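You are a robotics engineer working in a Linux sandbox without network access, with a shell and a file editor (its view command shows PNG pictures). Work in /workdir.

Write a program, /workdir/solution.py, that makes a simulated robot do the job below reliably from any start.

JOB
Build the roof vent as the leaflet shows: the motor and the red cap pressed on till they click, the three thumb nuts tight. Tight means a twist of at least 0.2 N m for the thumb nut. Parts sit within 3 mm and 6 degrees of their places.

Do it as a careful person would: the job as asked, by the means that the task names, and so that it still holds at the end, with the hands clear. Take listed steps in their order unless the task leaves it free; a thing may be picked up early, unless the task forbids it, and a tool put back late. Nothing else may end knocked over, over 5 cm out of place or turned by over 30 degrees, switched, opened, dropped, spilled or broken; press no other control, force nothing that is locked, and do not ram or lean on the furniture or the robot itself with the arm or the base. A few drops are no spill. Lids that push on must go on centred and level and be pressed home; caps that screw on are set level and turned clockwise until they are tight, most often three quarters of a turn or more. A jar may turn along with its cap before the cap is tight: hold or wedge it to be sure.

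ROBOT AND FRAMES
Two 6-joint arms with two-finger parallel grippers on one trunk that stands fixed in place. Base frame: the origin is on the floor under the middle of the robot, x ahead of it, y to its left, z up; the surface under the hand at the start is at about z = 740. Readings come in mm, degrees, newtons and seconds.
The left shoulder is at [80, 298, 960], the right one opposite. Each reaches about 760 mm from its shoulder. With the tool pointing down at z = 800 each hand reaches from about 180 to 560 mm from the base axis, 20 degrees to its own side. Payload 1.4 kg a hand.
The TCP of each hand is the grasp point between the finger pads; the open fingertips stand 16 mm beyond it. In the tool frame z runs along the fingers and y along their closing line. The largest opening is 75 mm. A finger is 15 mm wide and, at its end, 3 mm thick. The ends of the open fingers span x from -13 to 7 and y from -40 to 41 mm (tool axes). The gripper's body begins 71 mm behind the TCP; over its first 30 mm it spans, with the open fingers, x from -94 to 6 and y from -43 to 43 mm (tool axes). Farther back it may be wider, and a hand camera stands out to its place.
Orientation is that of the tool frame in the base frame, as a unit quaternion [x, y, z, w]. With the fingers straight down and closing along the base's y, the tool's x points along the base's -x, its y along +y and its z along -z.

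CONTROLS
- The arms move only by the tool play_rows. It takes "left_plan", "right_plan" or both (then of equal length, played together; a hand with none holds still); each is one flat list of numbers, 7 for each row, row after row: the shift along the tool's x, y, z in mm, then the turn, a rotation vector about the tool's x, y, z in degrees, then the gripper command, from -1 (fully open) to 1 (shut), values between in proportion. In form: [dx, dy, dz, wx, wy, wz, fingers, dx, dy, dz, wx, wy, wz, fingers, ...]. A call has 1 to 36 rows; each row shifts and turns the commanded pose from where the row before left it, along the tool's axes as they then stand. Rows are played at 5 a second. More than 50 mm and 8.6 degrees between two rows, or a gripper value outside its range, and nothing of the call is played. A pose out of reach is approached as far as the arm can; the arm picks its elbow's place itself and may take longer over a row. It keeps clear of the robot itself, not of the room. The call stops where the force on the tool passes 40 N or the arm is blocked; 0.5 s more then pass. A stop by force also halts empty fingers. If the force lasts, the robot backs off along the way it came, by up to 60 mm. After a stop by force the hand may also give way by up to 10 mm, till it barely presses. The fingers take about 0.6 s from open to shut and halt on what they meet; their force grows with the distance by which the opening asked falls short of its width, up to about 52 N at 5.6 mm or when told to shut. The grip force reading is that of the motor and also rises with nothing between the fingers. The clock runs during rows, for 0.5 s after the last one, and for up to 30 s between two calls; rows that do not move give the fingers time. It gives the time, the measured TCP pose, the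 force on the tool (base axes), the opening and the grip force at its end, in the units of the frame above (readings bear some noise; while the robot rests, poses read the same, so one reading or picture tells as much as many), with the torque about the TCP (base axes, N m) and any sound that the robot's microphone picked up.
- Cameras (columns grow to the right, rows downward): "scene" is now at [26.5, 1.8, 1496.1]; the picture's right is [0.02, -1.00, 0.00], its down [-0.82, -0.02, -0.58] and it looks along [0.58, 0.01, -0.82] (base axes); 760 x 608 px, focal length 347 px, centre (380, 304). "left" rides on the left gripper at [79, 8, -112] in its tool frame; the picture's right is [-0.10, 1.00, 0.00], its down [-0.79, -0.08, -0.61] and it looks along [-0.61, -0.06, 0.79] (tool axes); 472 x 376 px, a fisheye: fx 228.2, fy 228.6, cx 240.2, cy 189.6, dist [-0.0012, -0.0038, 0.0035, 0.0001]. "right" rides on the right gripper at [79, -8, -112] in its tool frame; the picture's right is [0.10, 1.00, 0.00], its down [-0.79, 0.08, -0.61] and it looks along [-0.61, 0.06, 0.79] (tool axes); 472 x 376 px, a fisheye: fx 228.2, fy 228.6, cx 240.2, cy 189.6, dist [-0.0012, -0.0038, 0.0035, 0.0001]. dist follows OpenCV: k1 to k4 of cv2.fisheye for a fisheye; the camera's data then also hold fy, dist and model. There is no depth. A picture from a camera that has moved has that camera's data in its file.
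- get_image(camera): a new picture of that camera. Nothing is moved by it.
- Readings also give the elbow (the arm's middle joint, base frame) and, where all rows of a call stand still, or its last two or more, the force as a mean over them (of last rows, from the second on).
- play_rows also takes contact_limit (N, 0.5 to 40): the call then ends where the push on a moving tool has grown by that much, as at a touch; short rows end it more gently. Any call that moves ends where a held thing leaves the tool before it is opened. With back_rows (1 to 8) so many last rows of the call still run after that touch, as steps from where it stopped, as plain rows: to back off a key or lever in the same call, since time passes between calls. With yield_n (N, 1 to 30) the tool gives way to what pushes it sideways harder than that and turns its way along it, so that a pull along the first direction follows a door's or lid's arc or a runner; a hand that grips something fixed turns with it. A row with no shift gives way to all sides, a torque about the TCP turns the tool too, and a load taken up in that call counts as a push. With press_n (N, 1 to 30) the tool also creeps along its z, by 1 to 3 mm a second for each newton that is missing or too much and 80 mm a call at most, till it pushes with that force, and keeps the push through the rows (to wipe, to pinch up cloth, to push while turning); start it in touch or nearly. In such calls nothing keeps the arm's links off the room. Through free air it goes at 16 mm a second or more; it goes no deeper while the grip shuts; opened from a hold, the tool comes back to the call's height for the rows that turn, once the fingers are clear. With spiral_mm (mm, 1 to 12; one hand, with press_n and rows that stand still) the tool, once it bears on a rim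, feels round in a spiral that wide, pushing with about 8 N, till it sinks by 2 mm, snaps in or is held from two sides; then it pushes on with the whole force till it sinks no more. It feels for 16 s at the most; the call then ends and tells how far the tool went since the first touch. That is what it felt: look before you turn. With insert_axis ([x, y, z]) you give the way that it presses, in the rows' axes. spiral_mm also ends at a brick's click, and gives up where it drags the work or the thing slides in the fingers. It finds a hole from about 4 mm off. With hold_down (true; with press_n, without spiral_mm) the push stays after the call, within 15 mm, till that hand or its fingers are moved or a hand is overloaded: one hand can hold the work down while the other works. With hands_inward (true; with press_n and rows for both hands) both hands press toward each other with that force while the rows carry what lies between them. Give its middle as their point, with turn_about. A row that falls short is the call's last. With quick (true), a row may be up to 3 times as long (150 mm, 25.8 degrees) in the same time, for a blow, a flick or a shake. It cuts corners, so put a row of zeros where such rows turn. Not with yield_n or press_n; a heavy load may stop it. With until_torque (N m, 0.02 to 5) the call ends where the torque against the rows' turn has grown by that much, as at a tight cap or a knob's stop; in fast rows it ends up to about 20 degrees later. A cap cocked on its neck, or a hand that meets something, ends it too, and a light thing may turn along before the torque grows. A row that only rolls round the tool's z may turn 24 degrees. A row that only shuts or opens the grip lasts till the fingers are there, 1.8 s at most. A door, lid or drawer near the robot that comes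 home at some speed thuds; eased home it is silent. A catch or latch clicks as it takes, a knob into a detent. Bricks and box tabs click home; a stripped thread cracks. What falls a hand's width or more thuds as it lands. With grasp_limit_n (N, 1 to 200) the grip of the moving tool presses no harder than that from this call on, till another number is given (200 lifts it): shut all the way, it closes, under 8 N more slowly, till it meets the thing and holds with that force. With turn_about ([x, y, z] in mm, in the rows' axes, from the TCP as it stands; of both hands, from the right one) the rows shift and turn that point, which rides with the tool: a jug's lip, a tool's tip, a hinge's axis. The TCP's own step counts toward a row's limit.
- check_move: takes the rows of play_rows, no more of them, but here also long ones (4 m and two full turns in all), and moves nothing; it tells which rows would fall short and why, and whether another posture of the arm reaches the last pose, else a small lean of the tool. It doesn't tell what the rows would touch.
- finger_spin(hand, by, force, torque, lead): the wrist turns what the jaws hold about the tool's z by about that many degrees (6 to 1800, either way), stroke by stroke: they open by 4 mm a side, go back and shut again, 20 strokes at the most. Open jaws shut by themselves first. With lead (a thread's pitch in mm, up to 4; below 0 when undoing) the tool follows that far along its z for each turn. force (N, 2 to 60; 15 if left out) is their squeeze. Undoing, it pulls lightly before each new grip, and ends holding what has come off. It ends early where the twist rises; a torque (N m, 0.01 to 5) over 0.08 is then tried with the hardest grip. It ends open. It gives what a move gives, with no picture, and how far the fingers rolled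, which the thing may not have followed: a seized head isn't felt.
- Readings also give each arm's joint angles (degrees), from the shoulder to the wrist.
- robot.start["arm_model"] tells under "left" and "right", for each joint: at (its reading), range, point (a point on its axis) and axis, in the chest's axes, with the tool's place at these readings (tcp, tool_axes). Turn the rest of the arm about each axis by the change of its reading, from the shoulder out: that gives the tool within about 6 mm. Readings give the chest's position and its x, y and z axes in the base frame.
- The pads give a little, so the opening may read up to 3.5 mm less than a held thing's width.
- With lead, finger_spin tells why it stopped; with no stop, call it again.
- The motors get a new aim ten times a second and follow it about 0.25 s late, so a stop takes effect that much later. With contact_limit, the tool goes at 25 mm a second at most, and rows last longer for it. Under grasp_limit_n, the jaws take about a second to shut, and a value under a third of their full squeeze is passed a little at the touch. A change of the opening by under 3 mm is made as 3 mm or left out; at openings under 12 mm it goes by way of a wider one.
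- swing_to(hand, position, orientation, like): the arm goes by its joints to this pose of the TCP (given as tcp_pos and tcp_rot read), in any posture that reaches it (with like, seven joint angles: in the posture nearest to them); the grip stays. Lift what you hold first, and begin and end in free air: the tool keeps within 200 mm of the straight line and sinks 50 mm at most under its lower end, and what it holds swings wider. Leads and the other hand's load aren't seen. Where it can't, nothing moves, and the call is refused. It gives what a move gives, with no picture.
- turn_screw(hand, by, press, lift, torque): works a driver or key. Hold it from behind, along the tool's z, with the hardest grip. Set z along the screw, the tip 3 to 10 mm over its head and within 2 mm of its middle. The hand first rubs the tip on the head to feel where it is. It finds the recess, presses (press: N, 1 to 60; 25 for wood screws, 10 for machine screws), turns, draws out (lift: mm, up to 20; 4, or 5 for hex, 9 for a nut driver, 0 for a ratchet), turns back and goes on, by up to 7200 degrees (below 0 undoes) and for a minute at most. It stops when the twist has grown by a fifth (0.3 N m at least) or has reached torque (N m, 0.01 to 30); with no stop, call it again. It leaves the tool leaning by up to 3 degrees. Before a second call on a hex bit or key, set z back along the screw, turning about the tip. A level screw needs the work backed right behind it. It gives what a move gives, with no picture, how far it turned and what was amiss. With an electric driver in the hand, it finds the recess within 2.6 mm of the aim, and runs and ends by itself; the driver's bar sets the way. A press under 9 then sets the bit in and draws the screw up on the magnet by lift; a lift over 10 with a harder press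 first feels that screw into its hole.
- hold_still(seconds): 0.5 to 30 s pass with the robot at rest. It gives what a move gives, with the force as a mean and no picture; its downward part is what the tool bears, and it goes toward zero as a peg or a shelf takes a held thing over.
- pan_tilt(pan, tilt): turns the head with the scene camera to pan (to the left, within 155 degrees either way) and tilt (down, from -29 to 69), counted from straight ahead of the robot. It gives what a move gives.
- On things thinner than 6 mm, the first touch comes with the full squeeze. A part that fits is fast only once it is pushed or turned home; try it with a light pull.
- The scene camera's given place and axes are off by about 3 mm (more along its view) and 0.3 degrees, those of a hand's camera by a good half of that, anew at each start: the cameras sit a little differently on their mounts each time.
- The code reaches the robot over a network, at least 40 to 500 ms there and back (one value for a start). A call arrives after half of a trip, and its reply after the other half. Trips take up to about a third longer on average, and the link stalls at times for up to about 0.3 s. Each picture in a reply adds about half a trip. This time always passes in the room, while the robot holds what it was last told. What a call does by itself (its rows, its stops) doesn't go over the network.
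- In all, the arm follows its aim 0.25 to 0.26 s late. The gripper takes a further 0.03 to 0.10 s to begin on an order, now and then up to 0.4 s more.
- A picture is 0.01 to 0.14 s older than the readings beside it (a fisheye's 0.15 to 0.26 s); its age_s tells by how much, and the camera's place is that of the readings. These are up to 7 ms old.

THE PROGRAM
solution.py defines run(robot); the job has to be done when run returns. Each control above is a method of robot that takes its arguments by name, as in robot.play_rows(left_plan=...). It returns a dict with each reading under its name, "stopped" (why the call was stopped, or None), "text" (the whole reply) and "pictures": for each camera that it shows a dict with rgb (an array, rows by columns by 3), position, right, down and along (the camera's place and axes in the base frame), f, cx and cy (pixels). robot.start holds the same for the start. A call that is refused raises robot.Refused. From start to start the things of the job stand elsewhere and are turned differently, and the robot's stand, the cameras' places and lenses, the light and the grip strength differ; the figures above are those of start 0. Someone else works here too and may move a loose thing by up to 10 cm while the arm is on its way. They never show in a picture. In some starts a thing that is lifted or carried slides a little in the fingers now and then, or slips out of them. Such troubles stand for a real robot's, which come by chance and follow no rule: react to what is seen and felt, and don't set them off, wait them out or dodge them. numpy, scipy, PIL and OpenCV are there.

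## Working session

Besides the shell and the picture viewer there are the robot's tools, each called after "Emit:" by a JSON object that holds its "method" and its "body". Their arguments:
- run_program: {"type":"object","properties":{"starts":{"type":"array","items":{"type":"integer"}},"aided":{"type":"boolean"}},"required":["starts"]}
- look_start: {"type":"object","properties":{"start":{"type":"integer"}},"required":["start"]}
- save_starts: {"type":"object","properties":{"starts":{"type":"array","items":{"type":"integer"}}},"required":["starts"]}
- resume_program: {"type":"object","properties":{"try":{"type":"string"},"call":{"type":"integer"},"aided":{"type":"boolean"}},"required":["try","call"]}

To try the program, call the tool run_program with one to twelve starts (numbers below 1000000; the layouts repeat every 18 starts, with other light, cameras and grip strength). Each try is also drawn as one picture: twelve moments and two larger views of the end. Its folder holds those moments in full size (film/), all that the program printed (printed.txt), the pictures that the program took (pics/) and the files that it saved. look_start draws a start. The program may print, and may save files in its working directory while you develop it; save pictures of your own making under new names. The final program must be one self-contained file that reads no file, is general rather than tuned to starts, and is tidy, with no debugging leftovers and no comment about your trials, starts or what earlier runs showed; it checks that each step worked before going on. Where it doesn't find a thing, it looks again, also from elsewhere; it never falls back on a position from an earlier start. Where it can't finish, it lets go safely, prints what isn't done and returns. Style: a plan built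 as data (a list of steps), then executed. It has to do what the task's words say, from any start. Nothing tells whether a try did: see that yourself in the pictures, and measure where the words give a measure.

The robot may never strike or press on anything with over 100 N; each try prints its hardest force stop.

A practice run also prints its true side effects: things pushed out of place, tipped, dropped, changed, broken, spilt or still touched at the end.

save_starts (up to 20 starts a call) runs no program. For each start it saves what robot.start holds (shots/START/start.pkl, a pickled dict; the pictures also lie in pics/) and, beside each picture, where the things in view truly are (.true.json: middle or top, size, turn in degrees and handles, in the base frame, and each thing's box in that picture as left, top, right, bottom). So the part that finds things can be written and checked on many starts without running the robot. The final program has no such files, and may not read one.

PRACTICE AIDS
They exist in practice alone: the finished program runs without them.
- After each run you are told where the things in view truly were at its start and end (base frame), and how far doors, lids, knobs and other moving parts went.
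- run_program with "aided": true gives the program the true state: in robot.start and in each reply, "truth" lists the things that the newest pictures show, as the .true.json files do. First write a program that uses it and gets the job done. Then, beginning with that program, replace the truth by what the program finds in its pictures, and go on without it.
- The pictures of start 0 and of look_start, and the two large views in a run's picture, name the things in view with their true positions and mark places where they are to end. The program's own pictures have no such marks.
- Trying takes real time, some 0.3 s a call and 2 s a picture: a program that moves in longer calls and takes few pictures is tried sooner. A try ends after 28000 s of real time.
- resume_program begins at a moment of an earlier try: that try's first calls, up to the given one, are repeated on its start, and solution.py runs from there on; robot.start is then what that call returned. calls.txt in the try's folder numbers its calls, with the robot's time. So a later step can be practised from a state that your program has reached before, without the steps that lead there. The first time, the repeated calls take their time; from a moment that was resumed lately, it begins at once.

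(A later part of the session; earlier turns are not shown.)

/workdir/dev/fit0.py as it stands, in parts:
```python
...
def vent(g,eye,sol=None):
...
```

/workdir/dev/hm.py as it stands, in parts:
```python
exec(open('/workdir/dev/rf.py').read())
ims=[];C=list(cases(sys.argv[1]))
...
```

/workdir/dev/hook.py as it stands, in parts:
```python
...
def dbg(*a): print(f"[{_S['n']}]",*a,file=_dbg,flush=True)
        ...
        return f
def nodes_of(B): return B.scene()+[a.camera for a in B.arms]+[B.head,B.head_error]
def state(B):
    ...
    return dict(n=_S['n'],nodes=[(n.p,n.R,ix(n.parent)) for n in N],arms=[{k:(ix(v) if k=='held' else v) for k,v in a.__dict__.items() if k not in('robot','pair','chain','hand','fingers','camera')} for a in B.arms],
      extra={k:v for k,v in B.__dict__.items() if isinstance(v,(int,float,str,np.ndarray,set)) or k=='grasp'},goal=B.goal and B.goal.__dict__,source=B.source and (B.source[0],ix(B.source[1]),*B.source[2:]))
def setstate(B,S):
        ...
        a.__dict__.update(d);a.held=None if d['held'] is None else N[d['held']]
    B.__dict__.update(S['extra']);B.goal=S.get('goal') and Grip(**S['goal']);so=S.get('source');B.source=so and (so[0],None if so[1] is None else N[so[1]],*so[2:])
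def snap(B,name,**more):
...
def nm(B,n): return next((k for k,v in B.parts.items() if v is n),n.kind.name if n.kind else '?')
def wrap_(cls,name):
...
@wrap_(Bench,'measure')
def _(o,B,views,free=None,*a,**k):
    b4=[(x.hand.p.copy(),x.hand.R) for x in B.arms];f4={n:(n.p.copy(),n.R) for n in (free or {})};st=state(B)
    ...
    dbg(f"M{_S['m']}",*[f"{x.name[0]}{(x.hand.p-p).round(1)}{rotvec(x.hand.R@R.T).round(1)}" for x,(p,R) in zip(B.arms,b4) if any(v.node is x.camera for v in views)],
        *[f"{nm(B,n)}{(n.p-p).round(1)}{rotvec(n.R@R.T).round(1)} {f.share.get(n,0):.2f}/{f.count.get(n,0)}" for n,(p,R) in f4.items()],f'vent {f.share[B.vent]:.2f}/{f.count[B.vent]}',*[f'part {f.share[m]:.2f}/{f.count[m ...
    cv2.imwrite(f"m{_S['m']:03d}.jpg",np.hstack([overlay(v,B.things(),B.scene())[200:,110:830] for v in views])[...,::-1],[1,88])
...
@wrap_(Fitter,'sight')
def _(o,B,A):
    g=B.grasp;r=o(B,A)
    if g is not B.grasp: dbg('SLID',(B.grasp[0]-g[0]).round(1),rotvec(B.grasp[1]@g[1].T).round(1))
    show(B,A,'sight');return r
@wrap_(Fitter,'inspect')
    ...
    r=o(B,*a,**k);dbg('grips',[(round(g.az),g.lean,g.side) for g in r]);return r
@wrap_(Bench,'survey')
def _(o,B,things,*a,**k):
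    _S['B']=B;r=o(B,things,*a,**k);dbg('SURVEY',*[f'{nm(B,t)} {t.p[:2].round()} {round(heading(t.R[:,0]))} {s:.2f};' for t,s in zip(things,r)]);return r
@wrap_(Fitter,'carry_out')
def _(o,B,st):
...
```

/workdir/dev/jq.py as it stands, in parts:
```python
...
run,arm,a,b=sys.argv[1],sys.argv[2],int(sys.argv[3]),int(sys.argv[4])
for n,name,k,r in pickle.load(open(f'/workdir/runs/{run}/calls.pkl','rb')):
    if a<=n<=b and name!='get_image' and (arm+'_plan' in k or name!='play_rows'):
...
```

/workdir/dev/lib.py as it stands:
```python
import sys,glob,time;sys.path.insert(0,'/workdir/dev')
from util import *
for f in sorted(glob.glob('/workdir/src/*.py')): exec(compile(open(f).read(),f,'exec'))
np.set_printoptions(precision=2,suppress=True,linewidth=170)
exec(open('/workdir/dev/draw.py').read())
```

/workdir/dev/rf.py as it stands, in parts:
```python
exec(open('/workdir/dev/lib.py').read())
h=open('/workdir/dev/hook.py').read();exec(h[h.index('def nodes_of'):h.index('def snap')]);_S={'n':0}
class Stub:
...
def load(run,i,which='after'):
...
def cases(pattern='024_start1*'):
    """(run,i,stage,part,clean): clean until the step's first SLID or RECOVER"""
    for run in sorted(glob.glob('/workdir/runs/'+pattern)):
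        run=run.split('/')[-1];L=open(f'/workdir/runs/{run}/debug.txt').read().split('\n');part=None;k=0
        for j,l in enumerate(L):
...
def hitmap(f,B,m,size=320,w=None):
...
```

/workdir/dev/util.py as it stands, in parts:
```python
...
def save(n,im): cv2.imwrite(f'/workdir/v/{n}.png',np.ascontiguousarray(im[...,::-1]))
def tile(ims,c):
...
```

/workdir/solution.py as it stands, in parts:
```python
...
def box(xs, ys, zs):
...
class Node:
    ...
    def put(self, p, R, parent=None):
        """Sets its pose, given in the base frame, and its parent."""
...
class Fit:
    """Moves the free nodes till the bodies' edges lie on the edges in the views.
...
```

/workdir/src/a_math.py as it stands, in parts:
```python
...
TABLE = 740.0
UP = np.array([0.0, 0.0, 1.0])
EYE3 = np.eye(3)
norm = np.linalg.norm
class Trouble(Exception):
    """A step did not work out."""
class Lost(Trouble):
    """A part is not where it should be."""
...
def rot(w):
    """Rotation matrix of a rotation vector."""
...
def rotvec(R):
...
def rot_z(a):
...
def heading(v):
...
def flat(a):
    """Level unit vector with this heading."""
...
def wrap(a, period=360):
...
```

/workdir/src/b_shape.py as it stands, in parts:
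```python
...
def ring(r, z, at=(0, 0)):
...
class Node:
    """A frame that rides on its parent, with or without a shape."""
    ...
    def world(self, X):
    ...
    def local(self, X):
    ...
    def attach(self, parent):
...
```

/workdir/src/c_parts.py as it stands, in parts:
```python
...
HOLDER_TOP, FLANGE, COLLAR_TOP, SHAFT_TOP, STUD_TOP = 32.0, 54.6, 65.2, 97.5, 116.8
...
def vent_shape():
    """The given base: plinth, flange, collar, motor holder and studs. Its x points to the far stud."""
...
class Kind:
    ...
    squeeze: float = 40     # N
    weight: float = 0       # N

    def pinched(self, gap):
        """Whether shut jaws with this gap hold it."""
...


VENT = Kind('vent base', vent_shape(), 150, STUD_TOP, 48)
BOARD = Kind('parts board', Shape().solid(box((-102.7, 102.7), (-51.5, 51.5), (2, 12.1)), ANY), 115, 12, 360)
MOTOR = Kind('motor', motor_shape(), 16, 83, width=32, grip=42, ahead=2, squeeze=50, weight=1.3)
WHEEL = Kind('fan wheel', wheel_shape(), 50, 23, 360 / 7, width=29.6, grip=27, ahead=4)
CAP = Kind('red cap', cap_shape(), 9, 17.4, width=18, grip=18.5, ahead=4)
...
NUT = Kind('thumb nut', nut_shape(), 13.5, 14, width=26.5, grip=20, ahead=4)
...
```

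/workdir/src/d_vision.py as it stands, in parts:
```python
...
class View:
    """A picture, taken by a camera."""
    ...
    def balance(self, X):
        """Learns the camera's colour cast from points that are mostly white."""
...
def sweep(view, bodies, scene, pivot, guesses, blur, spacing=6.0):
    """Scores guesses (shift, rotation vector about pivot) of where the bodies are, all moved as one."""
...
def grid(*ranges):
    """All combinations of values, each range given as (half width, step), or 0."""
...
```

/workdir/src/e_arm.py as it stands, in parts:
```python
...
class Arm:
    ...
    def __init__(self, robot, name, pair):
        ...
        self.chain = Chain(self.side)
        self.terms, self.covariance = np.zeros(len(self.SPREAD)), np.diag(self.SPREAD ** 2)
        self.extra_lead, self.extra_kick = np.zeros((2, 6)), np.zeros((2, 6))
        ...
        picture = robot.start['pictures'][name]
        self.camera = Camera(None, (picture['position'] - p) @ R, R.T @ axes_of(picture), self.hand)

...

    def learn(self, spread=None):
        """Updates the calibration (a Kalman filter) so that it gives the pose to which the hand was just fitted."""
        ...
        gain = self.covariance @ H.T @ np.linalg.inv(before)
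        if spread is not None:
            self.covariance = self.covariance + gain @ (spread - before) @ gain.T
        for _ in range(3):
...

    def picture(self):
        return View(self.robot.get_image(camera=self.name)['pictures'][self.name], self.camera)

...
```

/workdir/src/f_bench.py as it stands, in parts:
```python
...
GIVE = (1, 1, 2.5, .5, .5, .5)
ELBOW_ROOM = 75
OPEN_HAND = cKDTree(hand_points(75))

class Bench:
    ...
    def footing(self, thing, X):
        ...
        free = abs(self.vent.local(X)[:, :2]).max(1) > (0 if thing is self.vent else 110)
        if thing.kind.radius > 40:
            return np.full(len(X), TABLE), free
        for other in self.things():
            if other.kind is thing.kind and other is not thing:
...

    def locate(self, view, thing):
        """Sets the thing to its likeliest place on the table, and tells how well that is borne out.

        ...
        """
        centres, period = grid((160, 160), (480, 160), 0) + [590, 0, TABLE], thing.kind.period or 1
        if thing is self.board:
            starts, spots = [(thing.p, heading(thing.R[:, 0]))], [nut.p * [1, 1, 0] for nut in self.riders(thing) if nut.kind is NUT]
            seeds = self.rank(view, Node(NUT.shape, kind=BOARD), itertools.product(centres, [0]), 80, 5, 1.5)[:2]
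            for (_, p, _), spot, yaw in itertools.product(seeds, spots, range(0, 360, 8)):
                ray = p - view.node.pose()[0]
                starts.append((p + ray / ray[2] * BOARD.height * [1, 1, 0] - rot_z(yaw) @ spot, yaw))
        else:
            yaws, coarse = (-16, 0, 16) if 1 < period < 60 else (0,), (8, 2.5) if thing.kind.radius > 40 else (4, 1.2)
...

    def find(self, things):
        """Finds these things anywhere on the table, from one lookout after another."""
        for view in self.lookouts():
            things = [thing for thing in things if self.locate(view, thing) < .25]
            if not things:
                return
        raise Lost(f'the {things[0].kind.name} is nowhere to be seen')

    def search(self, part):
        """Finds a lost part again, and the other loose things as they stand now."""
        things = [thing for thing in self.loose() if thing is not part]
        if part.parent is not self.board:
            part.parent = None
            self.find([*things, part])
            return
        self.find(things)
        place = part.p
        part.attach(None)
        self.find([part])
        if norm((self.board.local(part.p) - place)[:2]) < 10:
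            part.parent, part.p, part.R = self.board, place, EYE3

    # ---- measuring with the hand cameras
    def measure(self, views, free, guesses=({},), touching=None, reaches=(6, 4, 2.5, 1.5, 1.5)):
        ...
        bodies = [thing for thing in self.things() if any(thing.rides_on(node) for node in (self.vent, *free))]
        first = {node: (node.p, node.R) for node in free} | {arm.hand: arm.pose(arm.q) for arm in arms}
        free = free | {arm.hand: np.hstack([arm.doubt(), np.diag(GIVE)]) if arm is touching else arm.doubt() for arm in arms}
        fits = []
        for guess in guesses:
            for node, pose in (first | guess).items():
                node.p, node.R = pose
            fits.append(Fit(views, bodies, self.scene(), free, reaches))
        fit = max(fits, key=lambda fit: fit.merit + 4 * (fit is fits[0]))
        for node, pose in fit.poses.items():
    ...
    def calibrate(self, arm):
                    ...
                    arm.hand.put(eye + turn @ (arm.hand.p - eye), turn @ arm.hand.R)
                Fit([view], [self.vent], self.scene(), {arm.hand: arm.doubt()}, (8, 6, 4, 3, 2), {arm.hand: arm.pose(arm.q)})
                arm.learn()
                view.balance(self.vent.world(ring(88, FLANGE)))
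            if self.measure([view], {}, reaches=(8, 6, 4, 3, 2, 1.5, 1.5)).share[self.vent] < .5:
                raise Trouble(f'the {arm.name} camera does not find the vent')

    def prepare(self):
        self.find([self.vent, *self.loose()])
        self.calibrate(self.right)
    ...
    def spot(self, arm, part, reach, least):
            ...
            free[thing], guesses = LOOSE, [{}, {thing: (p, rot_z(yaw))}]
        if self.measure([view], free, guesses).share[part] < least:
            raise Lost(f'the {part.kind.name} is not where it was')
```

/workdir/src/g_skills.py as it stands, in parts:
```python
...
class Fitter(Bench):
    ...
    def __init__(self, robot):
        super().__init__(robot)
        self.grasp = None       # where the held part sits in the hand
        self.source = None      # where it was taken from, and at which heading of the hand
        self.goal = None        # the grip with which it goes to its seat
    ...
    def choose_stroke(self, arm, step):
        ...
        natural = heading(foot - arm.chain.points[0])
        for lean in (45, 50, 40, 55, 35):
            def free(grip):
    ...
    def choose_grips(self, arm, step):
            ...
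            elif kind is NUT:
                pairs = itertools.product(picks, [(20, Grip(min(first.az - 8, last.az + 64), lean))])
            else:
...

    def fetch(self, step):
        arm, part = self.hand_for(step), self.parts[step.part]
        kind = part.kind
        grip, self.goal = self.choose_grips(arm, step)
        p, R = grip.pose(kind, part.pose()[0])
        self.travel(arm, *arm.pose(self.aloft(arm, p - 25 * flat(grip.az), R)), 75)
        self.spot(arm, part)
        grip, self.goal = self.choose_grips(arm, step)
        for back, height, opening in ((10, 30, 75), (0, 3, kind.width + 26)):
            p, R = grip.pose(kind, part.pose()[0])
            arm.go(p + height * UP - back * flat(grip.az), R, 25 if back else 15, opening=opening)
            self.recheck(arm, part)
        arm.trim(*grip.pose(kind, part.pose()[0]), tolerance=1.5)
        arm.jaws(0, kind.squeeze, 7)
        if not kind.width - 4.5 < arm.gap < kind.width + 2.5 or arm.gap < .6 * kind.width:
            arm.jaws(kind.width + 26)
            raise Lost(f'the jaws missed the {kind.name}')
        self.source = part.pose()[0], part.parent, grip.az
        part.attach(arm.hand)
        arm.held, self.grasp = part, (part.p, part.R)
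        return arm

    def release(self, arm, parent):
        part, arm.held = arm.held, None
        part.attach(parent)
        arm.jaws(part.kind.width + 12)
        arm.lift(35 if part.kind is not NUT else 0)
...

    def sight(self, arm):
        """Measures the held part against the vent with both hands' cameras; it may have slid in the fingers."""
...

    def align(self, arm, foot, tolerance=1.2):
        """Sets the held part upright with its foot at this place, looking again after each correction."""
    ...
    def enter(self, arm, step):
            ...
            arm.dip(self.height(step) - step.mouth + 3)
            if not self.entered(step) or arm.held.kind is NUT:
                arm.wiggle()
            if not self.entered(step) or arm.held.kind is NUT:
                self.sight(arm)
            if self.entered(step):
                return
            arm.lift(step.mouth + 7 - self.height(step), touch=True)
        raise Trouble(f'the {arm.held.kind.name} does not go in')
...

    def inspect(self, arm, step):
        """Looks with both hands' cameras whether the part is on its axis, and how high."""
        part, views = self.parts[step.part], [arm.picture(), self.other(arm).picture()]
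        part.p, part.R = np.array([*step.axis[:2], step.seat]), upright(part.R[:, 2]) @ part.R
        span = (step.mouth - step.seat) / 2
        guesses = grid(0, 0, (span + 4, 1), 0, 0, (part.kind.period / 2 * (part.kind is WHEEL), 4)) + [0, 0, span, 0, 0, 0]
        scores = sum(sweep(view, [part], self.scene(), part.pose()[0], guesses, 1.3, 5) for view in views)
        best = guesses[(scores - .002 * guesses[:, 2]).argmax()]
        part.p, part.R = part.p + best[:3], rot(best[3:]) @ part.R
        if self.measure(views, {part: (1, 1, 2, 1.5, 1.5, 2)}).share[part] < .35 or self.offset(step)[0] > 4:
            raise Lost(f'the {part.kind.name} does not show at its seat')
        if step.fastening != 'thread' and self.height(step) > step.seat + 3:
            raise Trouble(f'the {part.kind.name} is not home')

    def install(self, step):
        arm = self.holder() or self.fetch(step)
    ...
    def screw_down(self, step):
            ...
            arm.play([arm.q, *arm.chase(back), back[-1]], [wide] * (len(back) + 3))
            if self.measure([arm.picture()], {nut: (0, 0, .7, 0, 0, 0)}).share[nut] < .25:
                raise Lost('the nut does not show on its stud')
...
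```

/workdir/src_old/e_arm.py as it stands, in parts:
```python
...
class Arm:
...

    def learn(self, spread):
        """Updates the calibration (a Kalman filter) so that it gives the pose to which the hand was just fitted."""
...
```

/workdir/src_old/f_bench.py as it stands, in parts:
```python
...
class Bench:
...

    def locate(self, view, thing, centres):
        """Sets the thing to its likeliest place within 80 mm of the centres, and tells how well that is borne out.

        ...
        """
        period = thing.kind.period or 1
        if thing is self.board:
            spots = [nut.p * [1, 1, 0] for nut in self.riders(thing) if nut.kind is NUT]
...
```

```bash
cd /workdir && python - <<'E'
import sys;sys.path.insert(0,'dev');from sub import *
sub('src/e_arm.py',[("def learn(self, spread=None):","def learn(self, spread):"),("        if spread is not None:\n            self.covariance","        self.covariance")])
sub('src/f_bench.py',[("""        if thing.kind.radius > 40:
            return np.full(len(X), TABLE), free
""","""        if thing.kind is None or thing.kind.radius > 40:
            return X[:, 2], free
"""),
("""            starts, spots = [(thing.p, heading(thing.R[:, 0]))], [nut.p * [1, 1, 0] for nut in self.riders(thing) if nut.kind is NUT]
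            seeds = self.rank(view, Node(NUT.shape, kind=BOARD), itertools.product(centres, [0]), 80, 5, 1.5)[:2]
            for (_, p, _), spot, yaw in itertools.product(seeds, spots, range(0, 360, 8)):
                ray = p - view.node.pose()[0]
                starts.append((p + ray / ray[2] * BOARD.height * [1, 1, 0] - rot_z(yaw) @ spot, yaw))
""","""            spots = [nut.p for nut in self.riders(thing) if nut.kind is NUT]
            seeds = self.rank(view, Node(NUT.shape), [(centre + BOARD.height * UP, 0) for centre in centres], 80, 5, 1.5)[:2]
            starts = [(p - rot_z(yaw) @ spot, yaw) for _, p, _ in seeds for spot in spots for yaw in range(0, 360, 8)]
            starts.append((np.r_[thing.p[:2], TABLE], heading(thing.R[:, 0])))
"""),
("""        \"\"\"Finds a lost part again, and the other loose things as they stand now.\"\"\"
        things = [thing for thing in self.loose() if thing is not part]
        if part.parent is not self.board:
            part.parent = None
            self.find([*things, part])
            return
        self.find(things)
        place = part.p
        part.attach(None)
        self.find([part])
        if norm((self.board.local(part.p) - place)[:2]) < 10:
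            part.parent, part.p, part.R = self.board, place, EYE3
""","""        \"\"\"Finds a lost part again: on the board, which may have been moved, or by itself.\"\"\"
        place = part.p if part.parent is self.board else None
        if place is not None:
            self.find([self.board])
        part.attach(None)
        self.find([part])
        if place is not None and norm((self.board.local(part.p) - place)[:2]) < 10:
            part.parent, part.p, part.R = self.board, place, EYE3
"""),
("""        first = {node: (node.p, node.R) for node in free} | {arm.hand: arm.pose(arm.q) for arm in arms}
""","""        origins = {arm.hand: arm.pose(arm.q) for arm in arms if arm is not touching}
"""),
("""        fits = []
""","""        first, fits = {node: (node.p, node.R) for node in free}, []
"""),("free, reaches))\n","free, reaches, origins))\n"),
("""                Fit([view], [self.vent], self.scene(), {arm.hand: arm.doubt()}, (8, 6, 4, 3, 2), {arm.hand: arm.pose(arm.q)})
                arm.learn()
                view.balance(self.vent.world(ring(88, FLANGE)))
""",""),
("""does not find the vent')
""","""does not find the vent')
            if k == 0:
                view.balance(self.vent.world(ring(88, FLANGE)))
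""")])
sub('src/g_skills.py',[("        self.grasp = None       # where the held part sits in the hand\n",""),
("# where it was taken from, and at which heading of the hand","# where the held part was taken from, and at which heading of the hand"),
("        for lean in (45, 50, 40, 55, 35):","        for lean in (36, 40, 44, 48, 50, 52):"),
("Grip(min(first.az - 8, last.az + 64), lean)","Grip(min(first.az - 16, last.az + 56), lean)")])
cut('src/g_skills.py','    def fetch(','    def release(','''    def fetch(self, step):
        arm, part = self.hand_for(step), self.parts[step.part]
        kind = part.kind
        grip, self.goal = self.choose_grips(arm, step)
        p, R = grip.pose(kind, part.pose()[0])
        self.travel(arm, *arm.pose(self.aloft(arm, p - 25 * flat(grip.az), R)), 75)
        self.spot(arm, part, 40, .45)
        grip, self.goal = self.choose_grips(arm, step)
        for back, height, opening in ((10, 30, 75), (0, 3, kind.width + 26)):
            p, R = grip.pose(kind, part.pose()[0])
            arm.go(p + height * UP - back * flat(grip.az), R, 25 if back else 15, opening=opening)
            self.spot(arm, part, 12, .25)
        arm.trim(*grip.pose(kind, part.pose()[0]), tolerance=1.5)
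        arm.jaws(0, kind.squeeze, 7)
        if not kind.pinched(arm.gap):
            arm.jaws(kind.width + 26)
            raise Lost(f'the jaws missed the {kind.name}')
        self.source = part.pose()[0], part.parent, grip.az
        part.attach(arm.hand)
        arm.held = part
        if not kind.aside:
            part.p[1] = 0       # the jaws centre it
        arm.lift(25)
        return arm

''')
cut('src/g_skills.py','    def sight(','    def align(','''    def sight(self, arm, touching=False):
        """Measures the held part against the vent with both hands' cameras.

        It may have slid in the fingers; and where it touches, the hand is higher than it reads.
        """
        part, (p, R) = arm.held, arm.hand.pose()
        views, guesses = [arm.picture(), self.other(arm).picture()], [{}]
        if touching:
            guesses += [{arm.hand: (p + give * UP, R)} for give in (3, 6)]
        else:
            slides = grid((12, 2), 0, (12, 2), 0, (15, 5), 0)
            sizes = norm(slides * [1, 1, 1, .4, .4, .4], axis=1)
            moves = np.hstack([slides[:, :3] @ R.T, slides[:, 3:] @ R.T])
            scores = sum(sweep(view, [part], self.scene(), p, moves, 1.5, 5) for view in views) - .005 * sizes
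            if scores.max() > scores[sizes < 3].max() + .05:
                slide = slides[scores.argmax()]
                guesses.append({part: (rot(slide[3:]) @ part.p + slide[:3], rot(slide[3:]) @ part.R)})
        return self.measure(views, {part: IN_HAND}, guesses, arm if touching else None).share[part] > .25

    def present(self, arm, step):
        """Carries the held part to just over its place, with the other hand looking on."""
        over = self.place(step, max(step.mouth + 18, 72))
        self.travel(arm, *self.bringing(arm, over, wrap(self.goal.az - facing(arm.hand.R))))
        self.watch(arm, step)
        if not self.sight(arm):
            raise Trouble(f'the {arm.held.kind.name} does not show in the fingers')

''')
sub('src/g_skills.py',[("""            if not self.entered(step) or arm.held.kind is NUT:
                arm.wiggle()
            if not self.entered(step) or arm.held.kind is NUT:
                self.sight(arm)
            if self.entered(step):
                return
""","""            arm.wiggle()
            if self.sight(arm, touching=True) and self.entered(step):
                return
"""),
("if self.measure([arm.picture()], {nut: (0, 0, .7, 0, 0, 0)}).share[nut] < .25:","fit = self.measure([arm.picture()], {nut: (0, 0, .7, 0, 0, 0)})\n            if fit.count[nut] > 15 and fit.share[nut] < .2:")])
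cut('src/g_skills.py','    def inspect(','    def install(','''    def inspect(self, arm, step):
        """Looks with both hands' cameras whether the part is on its axis, and how high."""
        part, views = self.parts[step.part], [arm.picture(), self.other(arm).picture()]
        height = step.mouth - 2.5 if step.fastening == 'thread' else step.seat + .5
        part.p, part.R = np.array([*step.axis[:2], height]), upright(part.R[:, 2]) @ part.R
        span = (step.mouth - step.seat) / 2
        moves = grid(0, 0, (span + 3, 1.5), 0, 0, (part.kind.period / 2 * (part.kind is WHEEL), 4)) + (step.seat + span - height) * np.eye(6)[2]
        best = moves[sum(sweep(view, [part], self.scene(), part.pose()[0], moves, 1.3, 5) for view in views).argmax()]
        fit = self.measure(views, {part: (1, 1, 1.5, 1.5, 1.5, 2)}, [{}, {part: (part.p + best[:3], rot(best[3:]) @ part.R)}])
        if fit.share[part] < .3 or self.offset(step)[0] > 4:
            raise Lost(f'the {part.kind.name} does not show at its seat')
        if step.fastening != 'thread' and self.height(step) > step.seat + 3.5:
            raise Trouble(f'the {part.kind.name} is not home')

''')
E
cat > dev/ev2.py <<'E'
exec(open('/workdir/dev/rf.py').read())
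import collections
plan={s.part:s for s in build_plan()};T=collections.defaultdict(list);what=sys.argv[1]
om=Bench.measure
def mm(B,views,free,guesses=({},),*a,**k):
    global last
    f=om(B,views,free,guesses,*a,**k);last=(f,len(guesses));return f
Bench.measure=mm
for run,i,stage,part,clean in cases():
    if not stage.startswith(what) or (len(sys.argv)>2 and part.split()[0] not in sys.argv[2:]): continue
    txt=open(f'/workdir/runs/{run}/debug.txt').read();pre=txt[:txt.index(f'] M{i} ')].rsplit(' STEP ',1)[1]
    if 'RECOVER' in pre or 'SLID' in ''.join(pre.split('\n')[:-2]) or (what=='sight' and 'SLID' in pre): continue
    A0,_,_=load(run,i,'after');ref=A0.parts[part].pose()[0]
    B,V,F=load(run,i,'before' if what!='inspect' else 'after');m=B.parts[part];st=plan[part]
    for v in V:
        for A in B.arms:
            if A.camera is v.node: A.picture=lambda v=v:v
    A=next(a for a in B.arms if a.camera is V[0].node);t=time.time();err=''
    try:
        if what=='sight': B.sight(A,touching='wiggle' in pre.split('\n')[-2])
        elif what=='inspect': B.inspect(A,st)
        else: B.spot(A,m,*((40,.45) if stage=='pick0' else (12,.25)))
    except Trouble as e: err=str(e)
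    d=m.pose()[0]-ref;T[part.split()[0],stage].append((last[0].share[m],norm(d),last[1],time.time()-t,B.height(st)))
    if err or norm(d)>1.8: print(run[-3:],i,part,stage,d.round(1),'h',B.height(st).round(1),f'{last[0].share[m]:.2f}',last[1],err)
for k in sorted(T):
    a=np.array(T[k]);print(k,len(a),'share',np.percentile(a[:,0],[0,10,50]),'diff',np.percentile(a[:,1],[50,90]),'guesses',a[:,2].mean().round(2),'t',a[:,3].mean().round(1),np.percentile(a[:,4],[0,50,100]) if what=='inspect' else '')
E
(python dev/ev2.py sight > /tmp/s.txt 2>&1 &); python dev/ev2.py inspect; sleep 100; cat /tmp/s.txt
```

```text
Traceback (most recent call last):
  File "/workdir/dev/ev2.py", line 13, in <module>
    A0,_,_=load(run,i,'after');ref=A0.parts[part].pose()[0]
           ~~~~^^^^^^^^^^^^^^^
  File "<string>", line 21, in load
  File "<string>", line 6, in reload
  File "<string>", line 7, in setstate
  File "<string>", line 1, in nodes_of
AttributeError: 'Fitter' object has no attribute 'head_error'Traceback (most recent call last):
  File "/workdir/dev/ev2.py", line 13, in <module>
    A0,_,_=load(run,i,'after');ref=A0.parts[part].pose()[0]
           ~~~~^^^^^^^^^^^^^^^
  File "<string>", line 21, in load
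  File "<string>", line 6, in reload
  File "<string>", line 7, in setstate
  File "<string>", line 1, in nodes_of
AttributeError: 'Fitter' object has no attribute 'head_error'
```

```bash
cd /workdir && python - <<'E'
import sys;sys.path.insert(0,'dev');from sub import *
sub('dev/hook.py',[("+[B.head,B.head_error]","+[B.head]"),
("for k,v in B.__dict__.items() if isinstance(v,(int,float,str,np.ndarray,set)) or k=='grasp'},","for k,v in B.__dict__.items() if isinstance(v,(int,float,str,np.ndarray,set))},whites=[c.white for c in N[-3:]],"),
("    B.__dict__.update(S['extra']);","    for c,w in zip(N[-3:],S.get('whites',())): c.white=w\n    B.__dict__.update(S['extra']);"),
("def _(o,B,views,free=None,*a,**k):","def _(o,B,views,free,*a,**k):"),
("""f'vent {f.share[B.vent]:.2f}/{f.count[B.vent]}',*[f'part {f.share[m]:.2f}/{f.count[m]}' for m in ([B.parts[_S['step'].part]] if 'step' in _S else []) if m not in f4])""","""f'vent {f.share[B.vent]:.2f}/{f.count[B.vent]}',f'g{len(a[0])}' if a else '')"""),
("""def _(o,B,A):
    g=B.grasp;r=o(B,A)
    if g is not B.grasp: dbg('SLID',(B.grasp[0]-g[0]).round(1),rotvec(B.grasp[1]@g[1].T).round(1))
""","""def _(o,B,A,**k):
    m=A.held;g=m.p.copy(),m.R;r=o(B,A,**k)
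    if norm(m.p-g[0])>3.5: dbg('SLID',(m.p-g[0]).round(1),rotvec(m.R@g[1].T).round(1))
"""),
("""@wrap_(Bench,'survey')
def _(o,B,things,*a,**k):
    _S['B']=B;r=o(B,things,*a,**k);dbg('SURVEY',*[f'{nm(B,t)} {t.p[:2].round()} {round(heading(t.R[:,0]))} {s:.2f};' for t,s in zip(things,r)]);return r
""","""@wrap_(Bench,'locate')
def _(o,B,v,t):
    _S['B']=B;s=o(B,v,t);dbg('SURVEY',f'{nm(B,t)} {t.p.round()} {round(heading(t.R[:,0]))} {s:.2f}');return s
""")])
E
(python dev/ev2.py sight > /tmp/s.txt 2>&1 &); python dev/ev2.py inspect; sleep 120; cat /tmp/s.txt
```

```text
100 42 sleeve 0 inspect [-0.  -0.   3.1] h 55.9 0.79 2 
101 37 sleeve 0 inspect [-0.1 -0.   2.2] h 55.6 0.79 2 
102 108 sleeve 0 inspect [ -0.1   0.5 -13.6] h 55.9 0.79 2 
103 44 sleeve 0 inspect [-0.1  0.1 -7.1] h 55.6 0.82 2 
104 41 sleeve 0 inspect [ -1.1   0.1 -12.8] h 56.1 0.29 2 the sleeve does not show at its seat
105 48 sleeve 0 inspect [-0.4  0.   3.6] h 55.7 0.79 2 
107 40 sleeve 0 inspect [-0.   0.1  3. ] h 56.0 0.94 2 
111 43 sleeve 0 inspect [ 0.  -0.1  2.5] h 56.0 0.95 2 
('cap', 'inspect') 9 share [0.83 0.84 0.9 ] diff [0.18 0.39] guesses 2.0 t 1.1 [85.97 86.08 86.29]
('dome', 'inspect') 4 share [0.8  0.81 0.84] diff [0.45 0.52] guesses 2.0 t 1.4 [85.5  85.57 85.69]
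('motor', 'inspect') 10 share [0.62 0.62 0.67] diff [0.26 0.81] guesses 2.0 t 0.7 [15.04 15.61 15.93]
('screen', 'inspect') 7 share [0.52 0.6  0.77] diff [0.03 0.04] guesses 2.0 t 1.1 [55.56 55.94 56.1 ]
('sleeve', 'inspect') 22 share [0.29 0.58 0.74] diff [0.27 6.75] guesses 2.0 t 1.4 [55.58 55.93 56.9 ]
('wheel', 'inspect') 7 share [0.49 0.51 0.55] diff [0.28 0.36] guesses 2.0 t 1.0 [61.84 62.13 62.37]
100 52 sleeve 2 sight [-12.2   9.6  -4.3] h 134.5 0.78 2 
102 35 screen sight [-2.9  2.3  0.1] h 68.8 0.58 1 
104 38 sleeve 0 sight [-2.5  1.5 -1.5] h 138.2 0.42 2 
105 12 motor sight [-1.2  0.7  1.3] h 35.2 0.76 2 
105 58 sleeve 2 sight [-12.1   9.   -6.2] h 134.0 0.87 2 
106 49 sleeve 2 sight [ 1.8 -2.4  1.7] h 135.0 0.58 2 
106 64 nut 0 sight [ 0.9 -0.9  6.4] h 115.2 0.54 3 
107 50 sleeve 2 sight [-15.9  12.   -4.9] h 130.9 0.81 2 
110 48 sleeve 2 sight [-11.9   9.1  -3.6] h 134.5 0.83 2 
111 13 motor sight [ 1.2 -0.8 -1.4] h 34.0 0.69 2 
111 54 sleeve 2 sight [-14.7  12.2  -0.9] h 119.0 0.84 2 
('cap', 'sight') 29 share [0.56 0.63 0.81] diff [0.61 0.91] guesses 1.21 t 0.6 
('dome', 'sight') 8 share [0.74 0.75 0.79] diff [0.37 0.44] guesses 1.0 t 0.8 
('motor', 'sight') 29 share [0.62 0.68 0.73] diff [0.18 1.14] guesses 1.28 t 0.5 
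('nut', 'sight') 3 share [0.54 0.57 0.67] diff [1.41 5.5 ] guesses 2.0 t 0.9 
('screen', 'sight') 30 share [0.47 0.56 0.69] diff [0.18 0.66] guesses 1.37 t 0.7 
('sleeve', 'sight') 64 share [0.42 0.57 0.79] diff [0.52 2.78] guesses 1.31 t 0.9 
('wheel', 'sight') 20 share [0.31 0.35 0.41] diff [0.3  0.67] guesses 1.0 t 0.6 
```

```bash
cd /workdir && (python dev/ev2.py pick > /tmp/s.txt 2>&1 &); ls runs/024_start104/pics | grep scene; python - <<'E'
import json;d=json.load(open('/workdir/runs/024_start104/pics/000_scene.json'));print(d)
E
cat > dev/ev3.py <<'E'
exec(open('/workdir/dev/rf.py').read())
import json
def headview(B,f):
    d=json.load(open(f[:-4]+'.json'));d['rgb']=cv2.imread(f)[...,::-1]
    d=dict(d,position=d.get('position',d.get('pos')));B.head.put(d['position'],axes_of(d));return View(d,B.head)
for run in sorted(glob.glob('/workdir/runs/'+sys.argv[1])):
    f=sorted(glob.glob(run+'/pics/*_scene.png'))[1];B=Fitter(Stub);v=headview(B,f);t=time.time()
    for A in B.arms: A.hand.p=np.array([0,0,3000.])
    T=next(r['truth'] for n,name,k,r in pickle.load(open(run+'/calls.pkl','rb')) if name=='get_image');s=run[-3:]
    def err(m):
        c=[np.array(x['centre'][:2])-m.pose()[0][:2] for x in T if m.kind.name.split()[-1] in x['name']]
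        return round(min(map(norm,c))) if c else m.p[:2].round()
    for m in [B.vent,*B.loose()]: sc=B.locate(v,m);s+=f' {m.kind.name.split()[-1]} {sc:.2f} {err(m)};'
    s+=f' t{time.time()-t:.0f} |'
    for n in ('motor','cap','sleeve 1','nut 1'):
        m=B.parts[n];keep=m.p;m.attach(None);sc=B.locate(v,m);s+=f' {n} {sc:.2f} {norm(B.board.local(m.p)[:2]-keep[:2]):.0f}';m.parent,m.p,m.R=B.board,keep,EYE3
        g=Node(m.shape,m.pose()[0],kind=m.kind);B.parts['x']=g;sc=B.locate(v,g);del B.parts['x'];s+=f' (absent {sc:.2f});'
    p0=B.board.p
    for n,m in B.parts.items():
        if m.parent is B.board and n!='nut 2': m.parent=None;m.p=np.array([0,0,0.])
    B.board.p=np.array([300,0,740.]);sc=B.locate(v,B.board);s+=f' lastnut {sc:.2f} {norm(B.board.p-p0):.0f}'
    print(s,flush=True)
E
time python dev/ev3.py '024_start10[0-5]'; cat /tmp/s.txt
```

```text
000_scene.json
000_scene.png
005_scene.json
005_scene.png
099_scene.json
099_scene.png
202_scene.json
202_scene.png
207_scene.json
207_scene.png
{'position': [25.9, -2.5, 1495.5], 'right': [-0.0337, -0.9994, 0.0], 'down': [-0.82, 0.0277, -0.5716], 'along': [0.5713, -0.0193, -0.8205], 'f': 294.2, 'cx': 380.0, 'cy': 304.0, 'age_s': 0.122}
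100 base 0.67 [576.  -9.]; board 0.58 9; wheel 0.54 11; screen 0.95 9; dome 0.80 11; t8 | motor 0.28 6 (absent 0.26); cap 1.00 0 (absent 0.08); sleeve 1 0.69 0 (absent 0.51); nut 1 0.91 1 (absent 0.09); lastnut 0.24 50
101 base 0.64 [579.  -7.]; board 0.55 6; wheel 0.52 8; screen 0.94 7; dome 0.77 9; t11 | motor 0.31 2 (absent 0.25); cap 0.97 0 (absent 0.07); sleeve 1 0.59 2 (absent 0.43); nut 1 0.81 1 (absent 0.25); lastnut 0.24 50
102 base 0.65 [579.  -1.]; board 0.57 0; wheel 0.55 2; screen 0.92 1; dome 0.78 2; t10 | motor 0.26 557 (absent 0.26); cap 0.96 1 (absent 0.05); sleeve 1 0.75 0 (absent 0.45); nut 1 0.86 1 (absent 0.15); lastnut 0.49 1
103 base 0.65 [582. 107.]; board 0.60 8; wheel 0.51 6; screen 0.93 8; dome 0.83 6; t12 | motor 0.32 451 (absent 0.32); cap 0.95 1 (absent 0.07); sleeve 1 0.71 0 (absent 0.43); nut 1 0.85 0 (absent 0.08); lastnut 0.59 1
104 base 0.66 [584.  -2.]; board 0.56 5; wheel 0.53 4; screen 0.93 5; dome 0.79 6; t11 | motor 0.31 453 (absent 0.31); cap 0.99 1 (absent 0.10); sleeve 1 0.78 1 (absent 0.66); nut 1 0.90 1 (absent 0.10); lastnut 0.45 1
105 base 0.60 [582.   1.]; board 0.52 1; wheel 0.48 1; screen 0.91 1; dome 0.83 2; t12 | motor 0.25 520 (absent 0.25); cap 0.88 0 (absent 0.04); sleeve 1 0.71 1 (absent 0.48); nut 1 0.81 1 (absent 0.26); lastnut 0.39 1
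real	1m28.389s
user	1m26.805s
sys	0m0.504s
```

```bash
cd /workdir && python - <<'E'
import sys;sys.path.insert(0,'dev');from sub import *
sub('src/f_bench.py',[("def locate(self, view, thing):\n        \"\"\"Sets the thing to its likeliest place on the table,","def locate(self, view, thing, centres):\n        \"\"\"Sets the thing to its likeliest place within 80 mm of the centres,"),
("        centres, period = grid((160, 160), (480, 160), 0) + [590, 0, TABLE], thing.kind.period or 1\n","        period = thing.kind.period or 1\n"),
("""    def find(self, things):
        \"\"\"Finds these things anywhere on the table, from one lookout after another.\"\"\"
        for view in self.lookouts():
            things = [thing for thing in things if self.locate(view, thing) < .25]
            if not things:
                return
""","""    def find(self, things, *areas):
        \"\"\"Finds these things in these areas or anywhere on the table, from one lookout after another.\"\"\"
        for view in self.lookouts():
            for centres in (*areas, WHOLE_TABLE):
                things = [thing for thing in things if self.locate(view, thing, centres) < .5 * thing.kind.clarity]
                if not things:
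                    return
"""),
("""        place = part.p if part.parent is self.board else None
        if place is not None:
            self.find([self.board])
        part.attach(None)
        self.find([part])
""","""        around = lambda thing: box((-70, 70), (-70, 70), (TABLE,)) + thing.pose()[0] * [1, 1, 0]
        place = part.p if part.parent is self.board else None
        if place is not None:
            self.find([self.board], around(self.board))
        part.attach(None)
        self.find([part], around(part))
"""),
("ELBOW_ROOM = 75\n","WHOLE_TABLE = grid((160, 160), (480, 160), 0) + [590, 0, TABLE]\nELBOW_ROOM = 75\n"),
(".share[part] < least:",".share[part] < least * part.kind.clarity:")])
sub('src/c_parts.py',[("    weight: float = 0       # N\n","    weight: float = 0       # N\n    clarity: float = 1      # how well its edges show, beside those of a plain thing\n"),
("vent_shape(), 150, STUD_TOP, 48)","vent_shape(), 150, STUD_TOP, 48, clarity=.8)"),
("115, 12, 360)","115, 12, 360, clarity=.5)"),("squeeze=50, weight=1.3)\nWHEEL","squeeze=50, weight=1.3, clarity=.5)\nWHEEL"),("grip=27, ahead=4)","grip=27, ahead=4, clarity=.6)")])
sub('src/g_skills.py',[("self.spot(arm, part, 40, .45)","self.spot(arm, part, 40, .55)"),("self.spot(arm, part, 12, .25)","self.spot(arm, part, 12, .3)"),(".share[part] > .25",".share[part] > .3 * part.kind.clarity"),("if fit.share[part] < .3 or","if fit.share[part] < .4 * part.kind.clarity or")])
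sub('dev/hook.py',[("def _(o,B,v,t):\n    _S['B']=B;s=o(B,v,t)","def _(o,B,v,t,c):\n    _S['B']=B;s=o(B,v,t,c)")])
E
sleep 240; cat /tmp/s.txt
```

```text
103 15 wheel pick1 [ 0.7 -0.4  0. ] h 0.0 0.08 2 the fan wheel is not where it was
104 20 cap pick0 [ 2.3 11.8  0. ] h 12.0 1.00 2 
104 35 sleeve 0 pick0 [ 1.2 13.6  0.1] h 12.1 0.89 2 
104 36 sleeve 0 pick1 [ 0.5 13.2 -0.1] h 12.1 0.95 2 
104 37 sleeve 0 pick2 [ 0.2 13.6  0.3] h 12.3 0.91 2 
109 38 sleeve 0 pick0 [-3.6  0.3  0. ] h 12.0 0.94 2 
111 36 sleeve 0 pick0 [-4.1  0.2 -0. ] h 12.0 0.88 2 
('cap', 'pick0') 12 share [1. 1. 1.] diff [0.21 0.9 ] guesses 2.0 t 1.2 
('cap', 'pick1') 11 share [0.7  0.87 0.96] diff [0.28 0.91] guesses 2.0 t 1.1 
('cap', 'pick2') 11 share [0.5  0.57 0.69] diff [0.42 0.79] guesses 2.0 t 1.1 
('dome', 'pick0') 4 share [0.7  0.71 0.77] diff [0.5  0.74] guesses 2.0 t 0.9 
('dome', 'pick1') 4 share [0.71 0.73 0.78] diff [0.24 0.55] guesses 2.0 t 0.8 
('dome', 'pick2') 4 share [0.57 0.58 0.62] diff [0.39 0.53] guesses 2.0 t 0.8 
('motor', 'pick0') 12 share [0.59 0.64 0.69] diff [0.32 0.59] guesses 2.0 t 1.1 
('motor', 'pick1') 12 share [0.57 0.6  0.72] diff [0.18 0.33] guesses 2.0 t 1.0 
('motor', 'pick2') 12 share [0.43 0.59 0.61] diff [0.35 0.55] guesses 2.0 t 1.1 
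('nut', 'pick0') 4 share [0.82 0.88 1.  ] diff [0.45 0.56] guesses 2.0 t 0.8 
('nut', 'pick1') 4 share [0.53 0.56 0.65] diff [0.78 0.97] guesses 2.0 t 1.0 
('nut', 'pick2') 4 share [0.3  0.33 0.44] diff [0.48 0.65] guesses 2.0 t 0.9 
('screen', 'pick0') 12 share [0.83 0.86 0.96] diff [0.01 0.03] guesses 2.0 t 0.3 
('screen', 'pick1') 12 share [0.39 0.57 0.8 ] diff [0.01 0.08] guesses 2.0 t 0.2 
('screen', 'pick2') 11 share [0.68 0.71 0.78] diff [0.01 0.07] guesses 2.0 t 0.2 
('sleeve', 'pick0') 29 share [0.7  0.78 0.95] diff [0.21 1.1 ] guesses 2.0 t 0.9 
('sleeve', 'pick1') 29 share [0.62 0.75 0.92] diff [0.1  0.22] guesses 2.0 t 0.9 
('sleeve', 'pick2') 29 share [0.34 0.44 0.68] diff [0.16 0.3 ] guesses 2.0 t 1.0 
('wheel', 'pick0') 12 share [0.64 0.67 0.74] diff [0.31 0.64] guesses 2.0 t 0.7 
('wheel', 'pick1') 12 share [0.08 0.45 0.52] diff [0.58 1.1 ] guesses 2.0 t 0.6 
('wheel', 'pick2') 11 share [0.27 0.39 0.46] diff [0.82 0.97] guesses 2.0 t 0.6 
```

```bash
cd /workdir && cat > dev/hm2.py <<'E'
exec(open('/workdir/dev/rf.py').read())
om=Bench.measure
def mm(B,*a,**k):
    global last
    last=om(B,*a,**k);return last
Bench.measure=mm
C=list(cases(sys.argv[1]));ims=[]
for a in sys.argv[2:]:
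    name,stage,n=a.split(':');S=[c for c in C if c[4] and c[3].split()[0]==name and c[2]==stage];out=[]
    for run,i,stage,part,clean in S[:12]:
        B,V,F=load(run,i,'before');m=B.parts[part];A=next(a for a in B.arms if a.camera is V[0].node);A.picture=lambda:V[0];sd=np.sqrt((A.doubt()**2).sum(1));p,R=A.hand.pose()
        B.spot(A,m,12,0);out.append((last.share[m],hitmap(last,B,m),f'{run[-3:]} {i} {last.share[m]:.2f} doubt {sd} moved {A.hand.p-p} {rotvec(A.hand.R@R.T)}'))
    for s,im,t in sorted(out,key=lambda o:o[0])[:int(n)]: ims+=im;print(t)
save('a',tile(ims,6))
E
python dev/hm2.py '024_start1*' nut:pick2:3 screen:pick1:3 sleeve:pick2:3 cap:pick2:1 wheel:pick2:2
```

```text
109 64 0.30 doubt [1.04 0.57 1.01 0.09 0.21 0.11] moved [-0.1   0.04 -0.14] [ 0.01  0.01 -0.  ]
106 61 0.42 doubt [1.11 0.62 0.91 0.11 0.21 0.1 ] moved [-0.22  0.13 -0.23] [ 0.05  0.04 -0.01]
110 97 0.46 doubt [1.07 0.57 0.96 0.08 0.21 0.1 ] moved [-0.34  0.13 -0.39] [ 0.06  0.08 -0.01]
105 34 0.39 doubt [1.15 1.52 1.3  0.18 0.22 0.29] moved [ 0.55 -0.44 -0.74] [-0.25 -0.14  0.07]
104 29 0.56 doubt [1.11 1.55 1.38 0.16 0.22 0.29] moved [ 0.34 -0.26 -0.83] [-0.1  -0.05  0.03]
111 31 0.66 doubt [1.11 1.12 1.23 0.15 0.22 0.2 ] moved [ 1.12 -0.24 -0.15] [-0.11 -0.26 -0.04]
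101 46 0.34 doubt [0.9  0.44 0.8  0.07 0.2  0.1 ] moved [0.07 0.2  0.21] [-0.03 -0.01  0.06]
101 40 0.44 doubt [0.89 0.46 0.76 0.08 0.19 0.1 ] moved [0.07 0.14 0.02] [ 0.02 -0.03  0.02]
105 44 0.50 doubt [0.88 0.85 0.99 0.17 0.2  0.19] moved [-0.14 -0.82  0.03] [-0.08 -0.06 -0.15]
102 22 0.50 doubt [1.44 1.02 0.83 0.24 0.27 0.23] moved [ 0.36 -0.1  -0.15] [-0.18 -0.02  0.03]
100 18 0.27 doubt [0.87 0.84 1.61 0.08 0.21 0.14] moved [ 0.31 -0.52  0.65] [ 0.01 -0.11 -0.01]
109 16 0.39 doubt [0.86 0.98 1.35 0.1  0.21 0.15] moved [ 0.2  -0.1  -0.09] [ 0.05 -0.08 -0.07]
```

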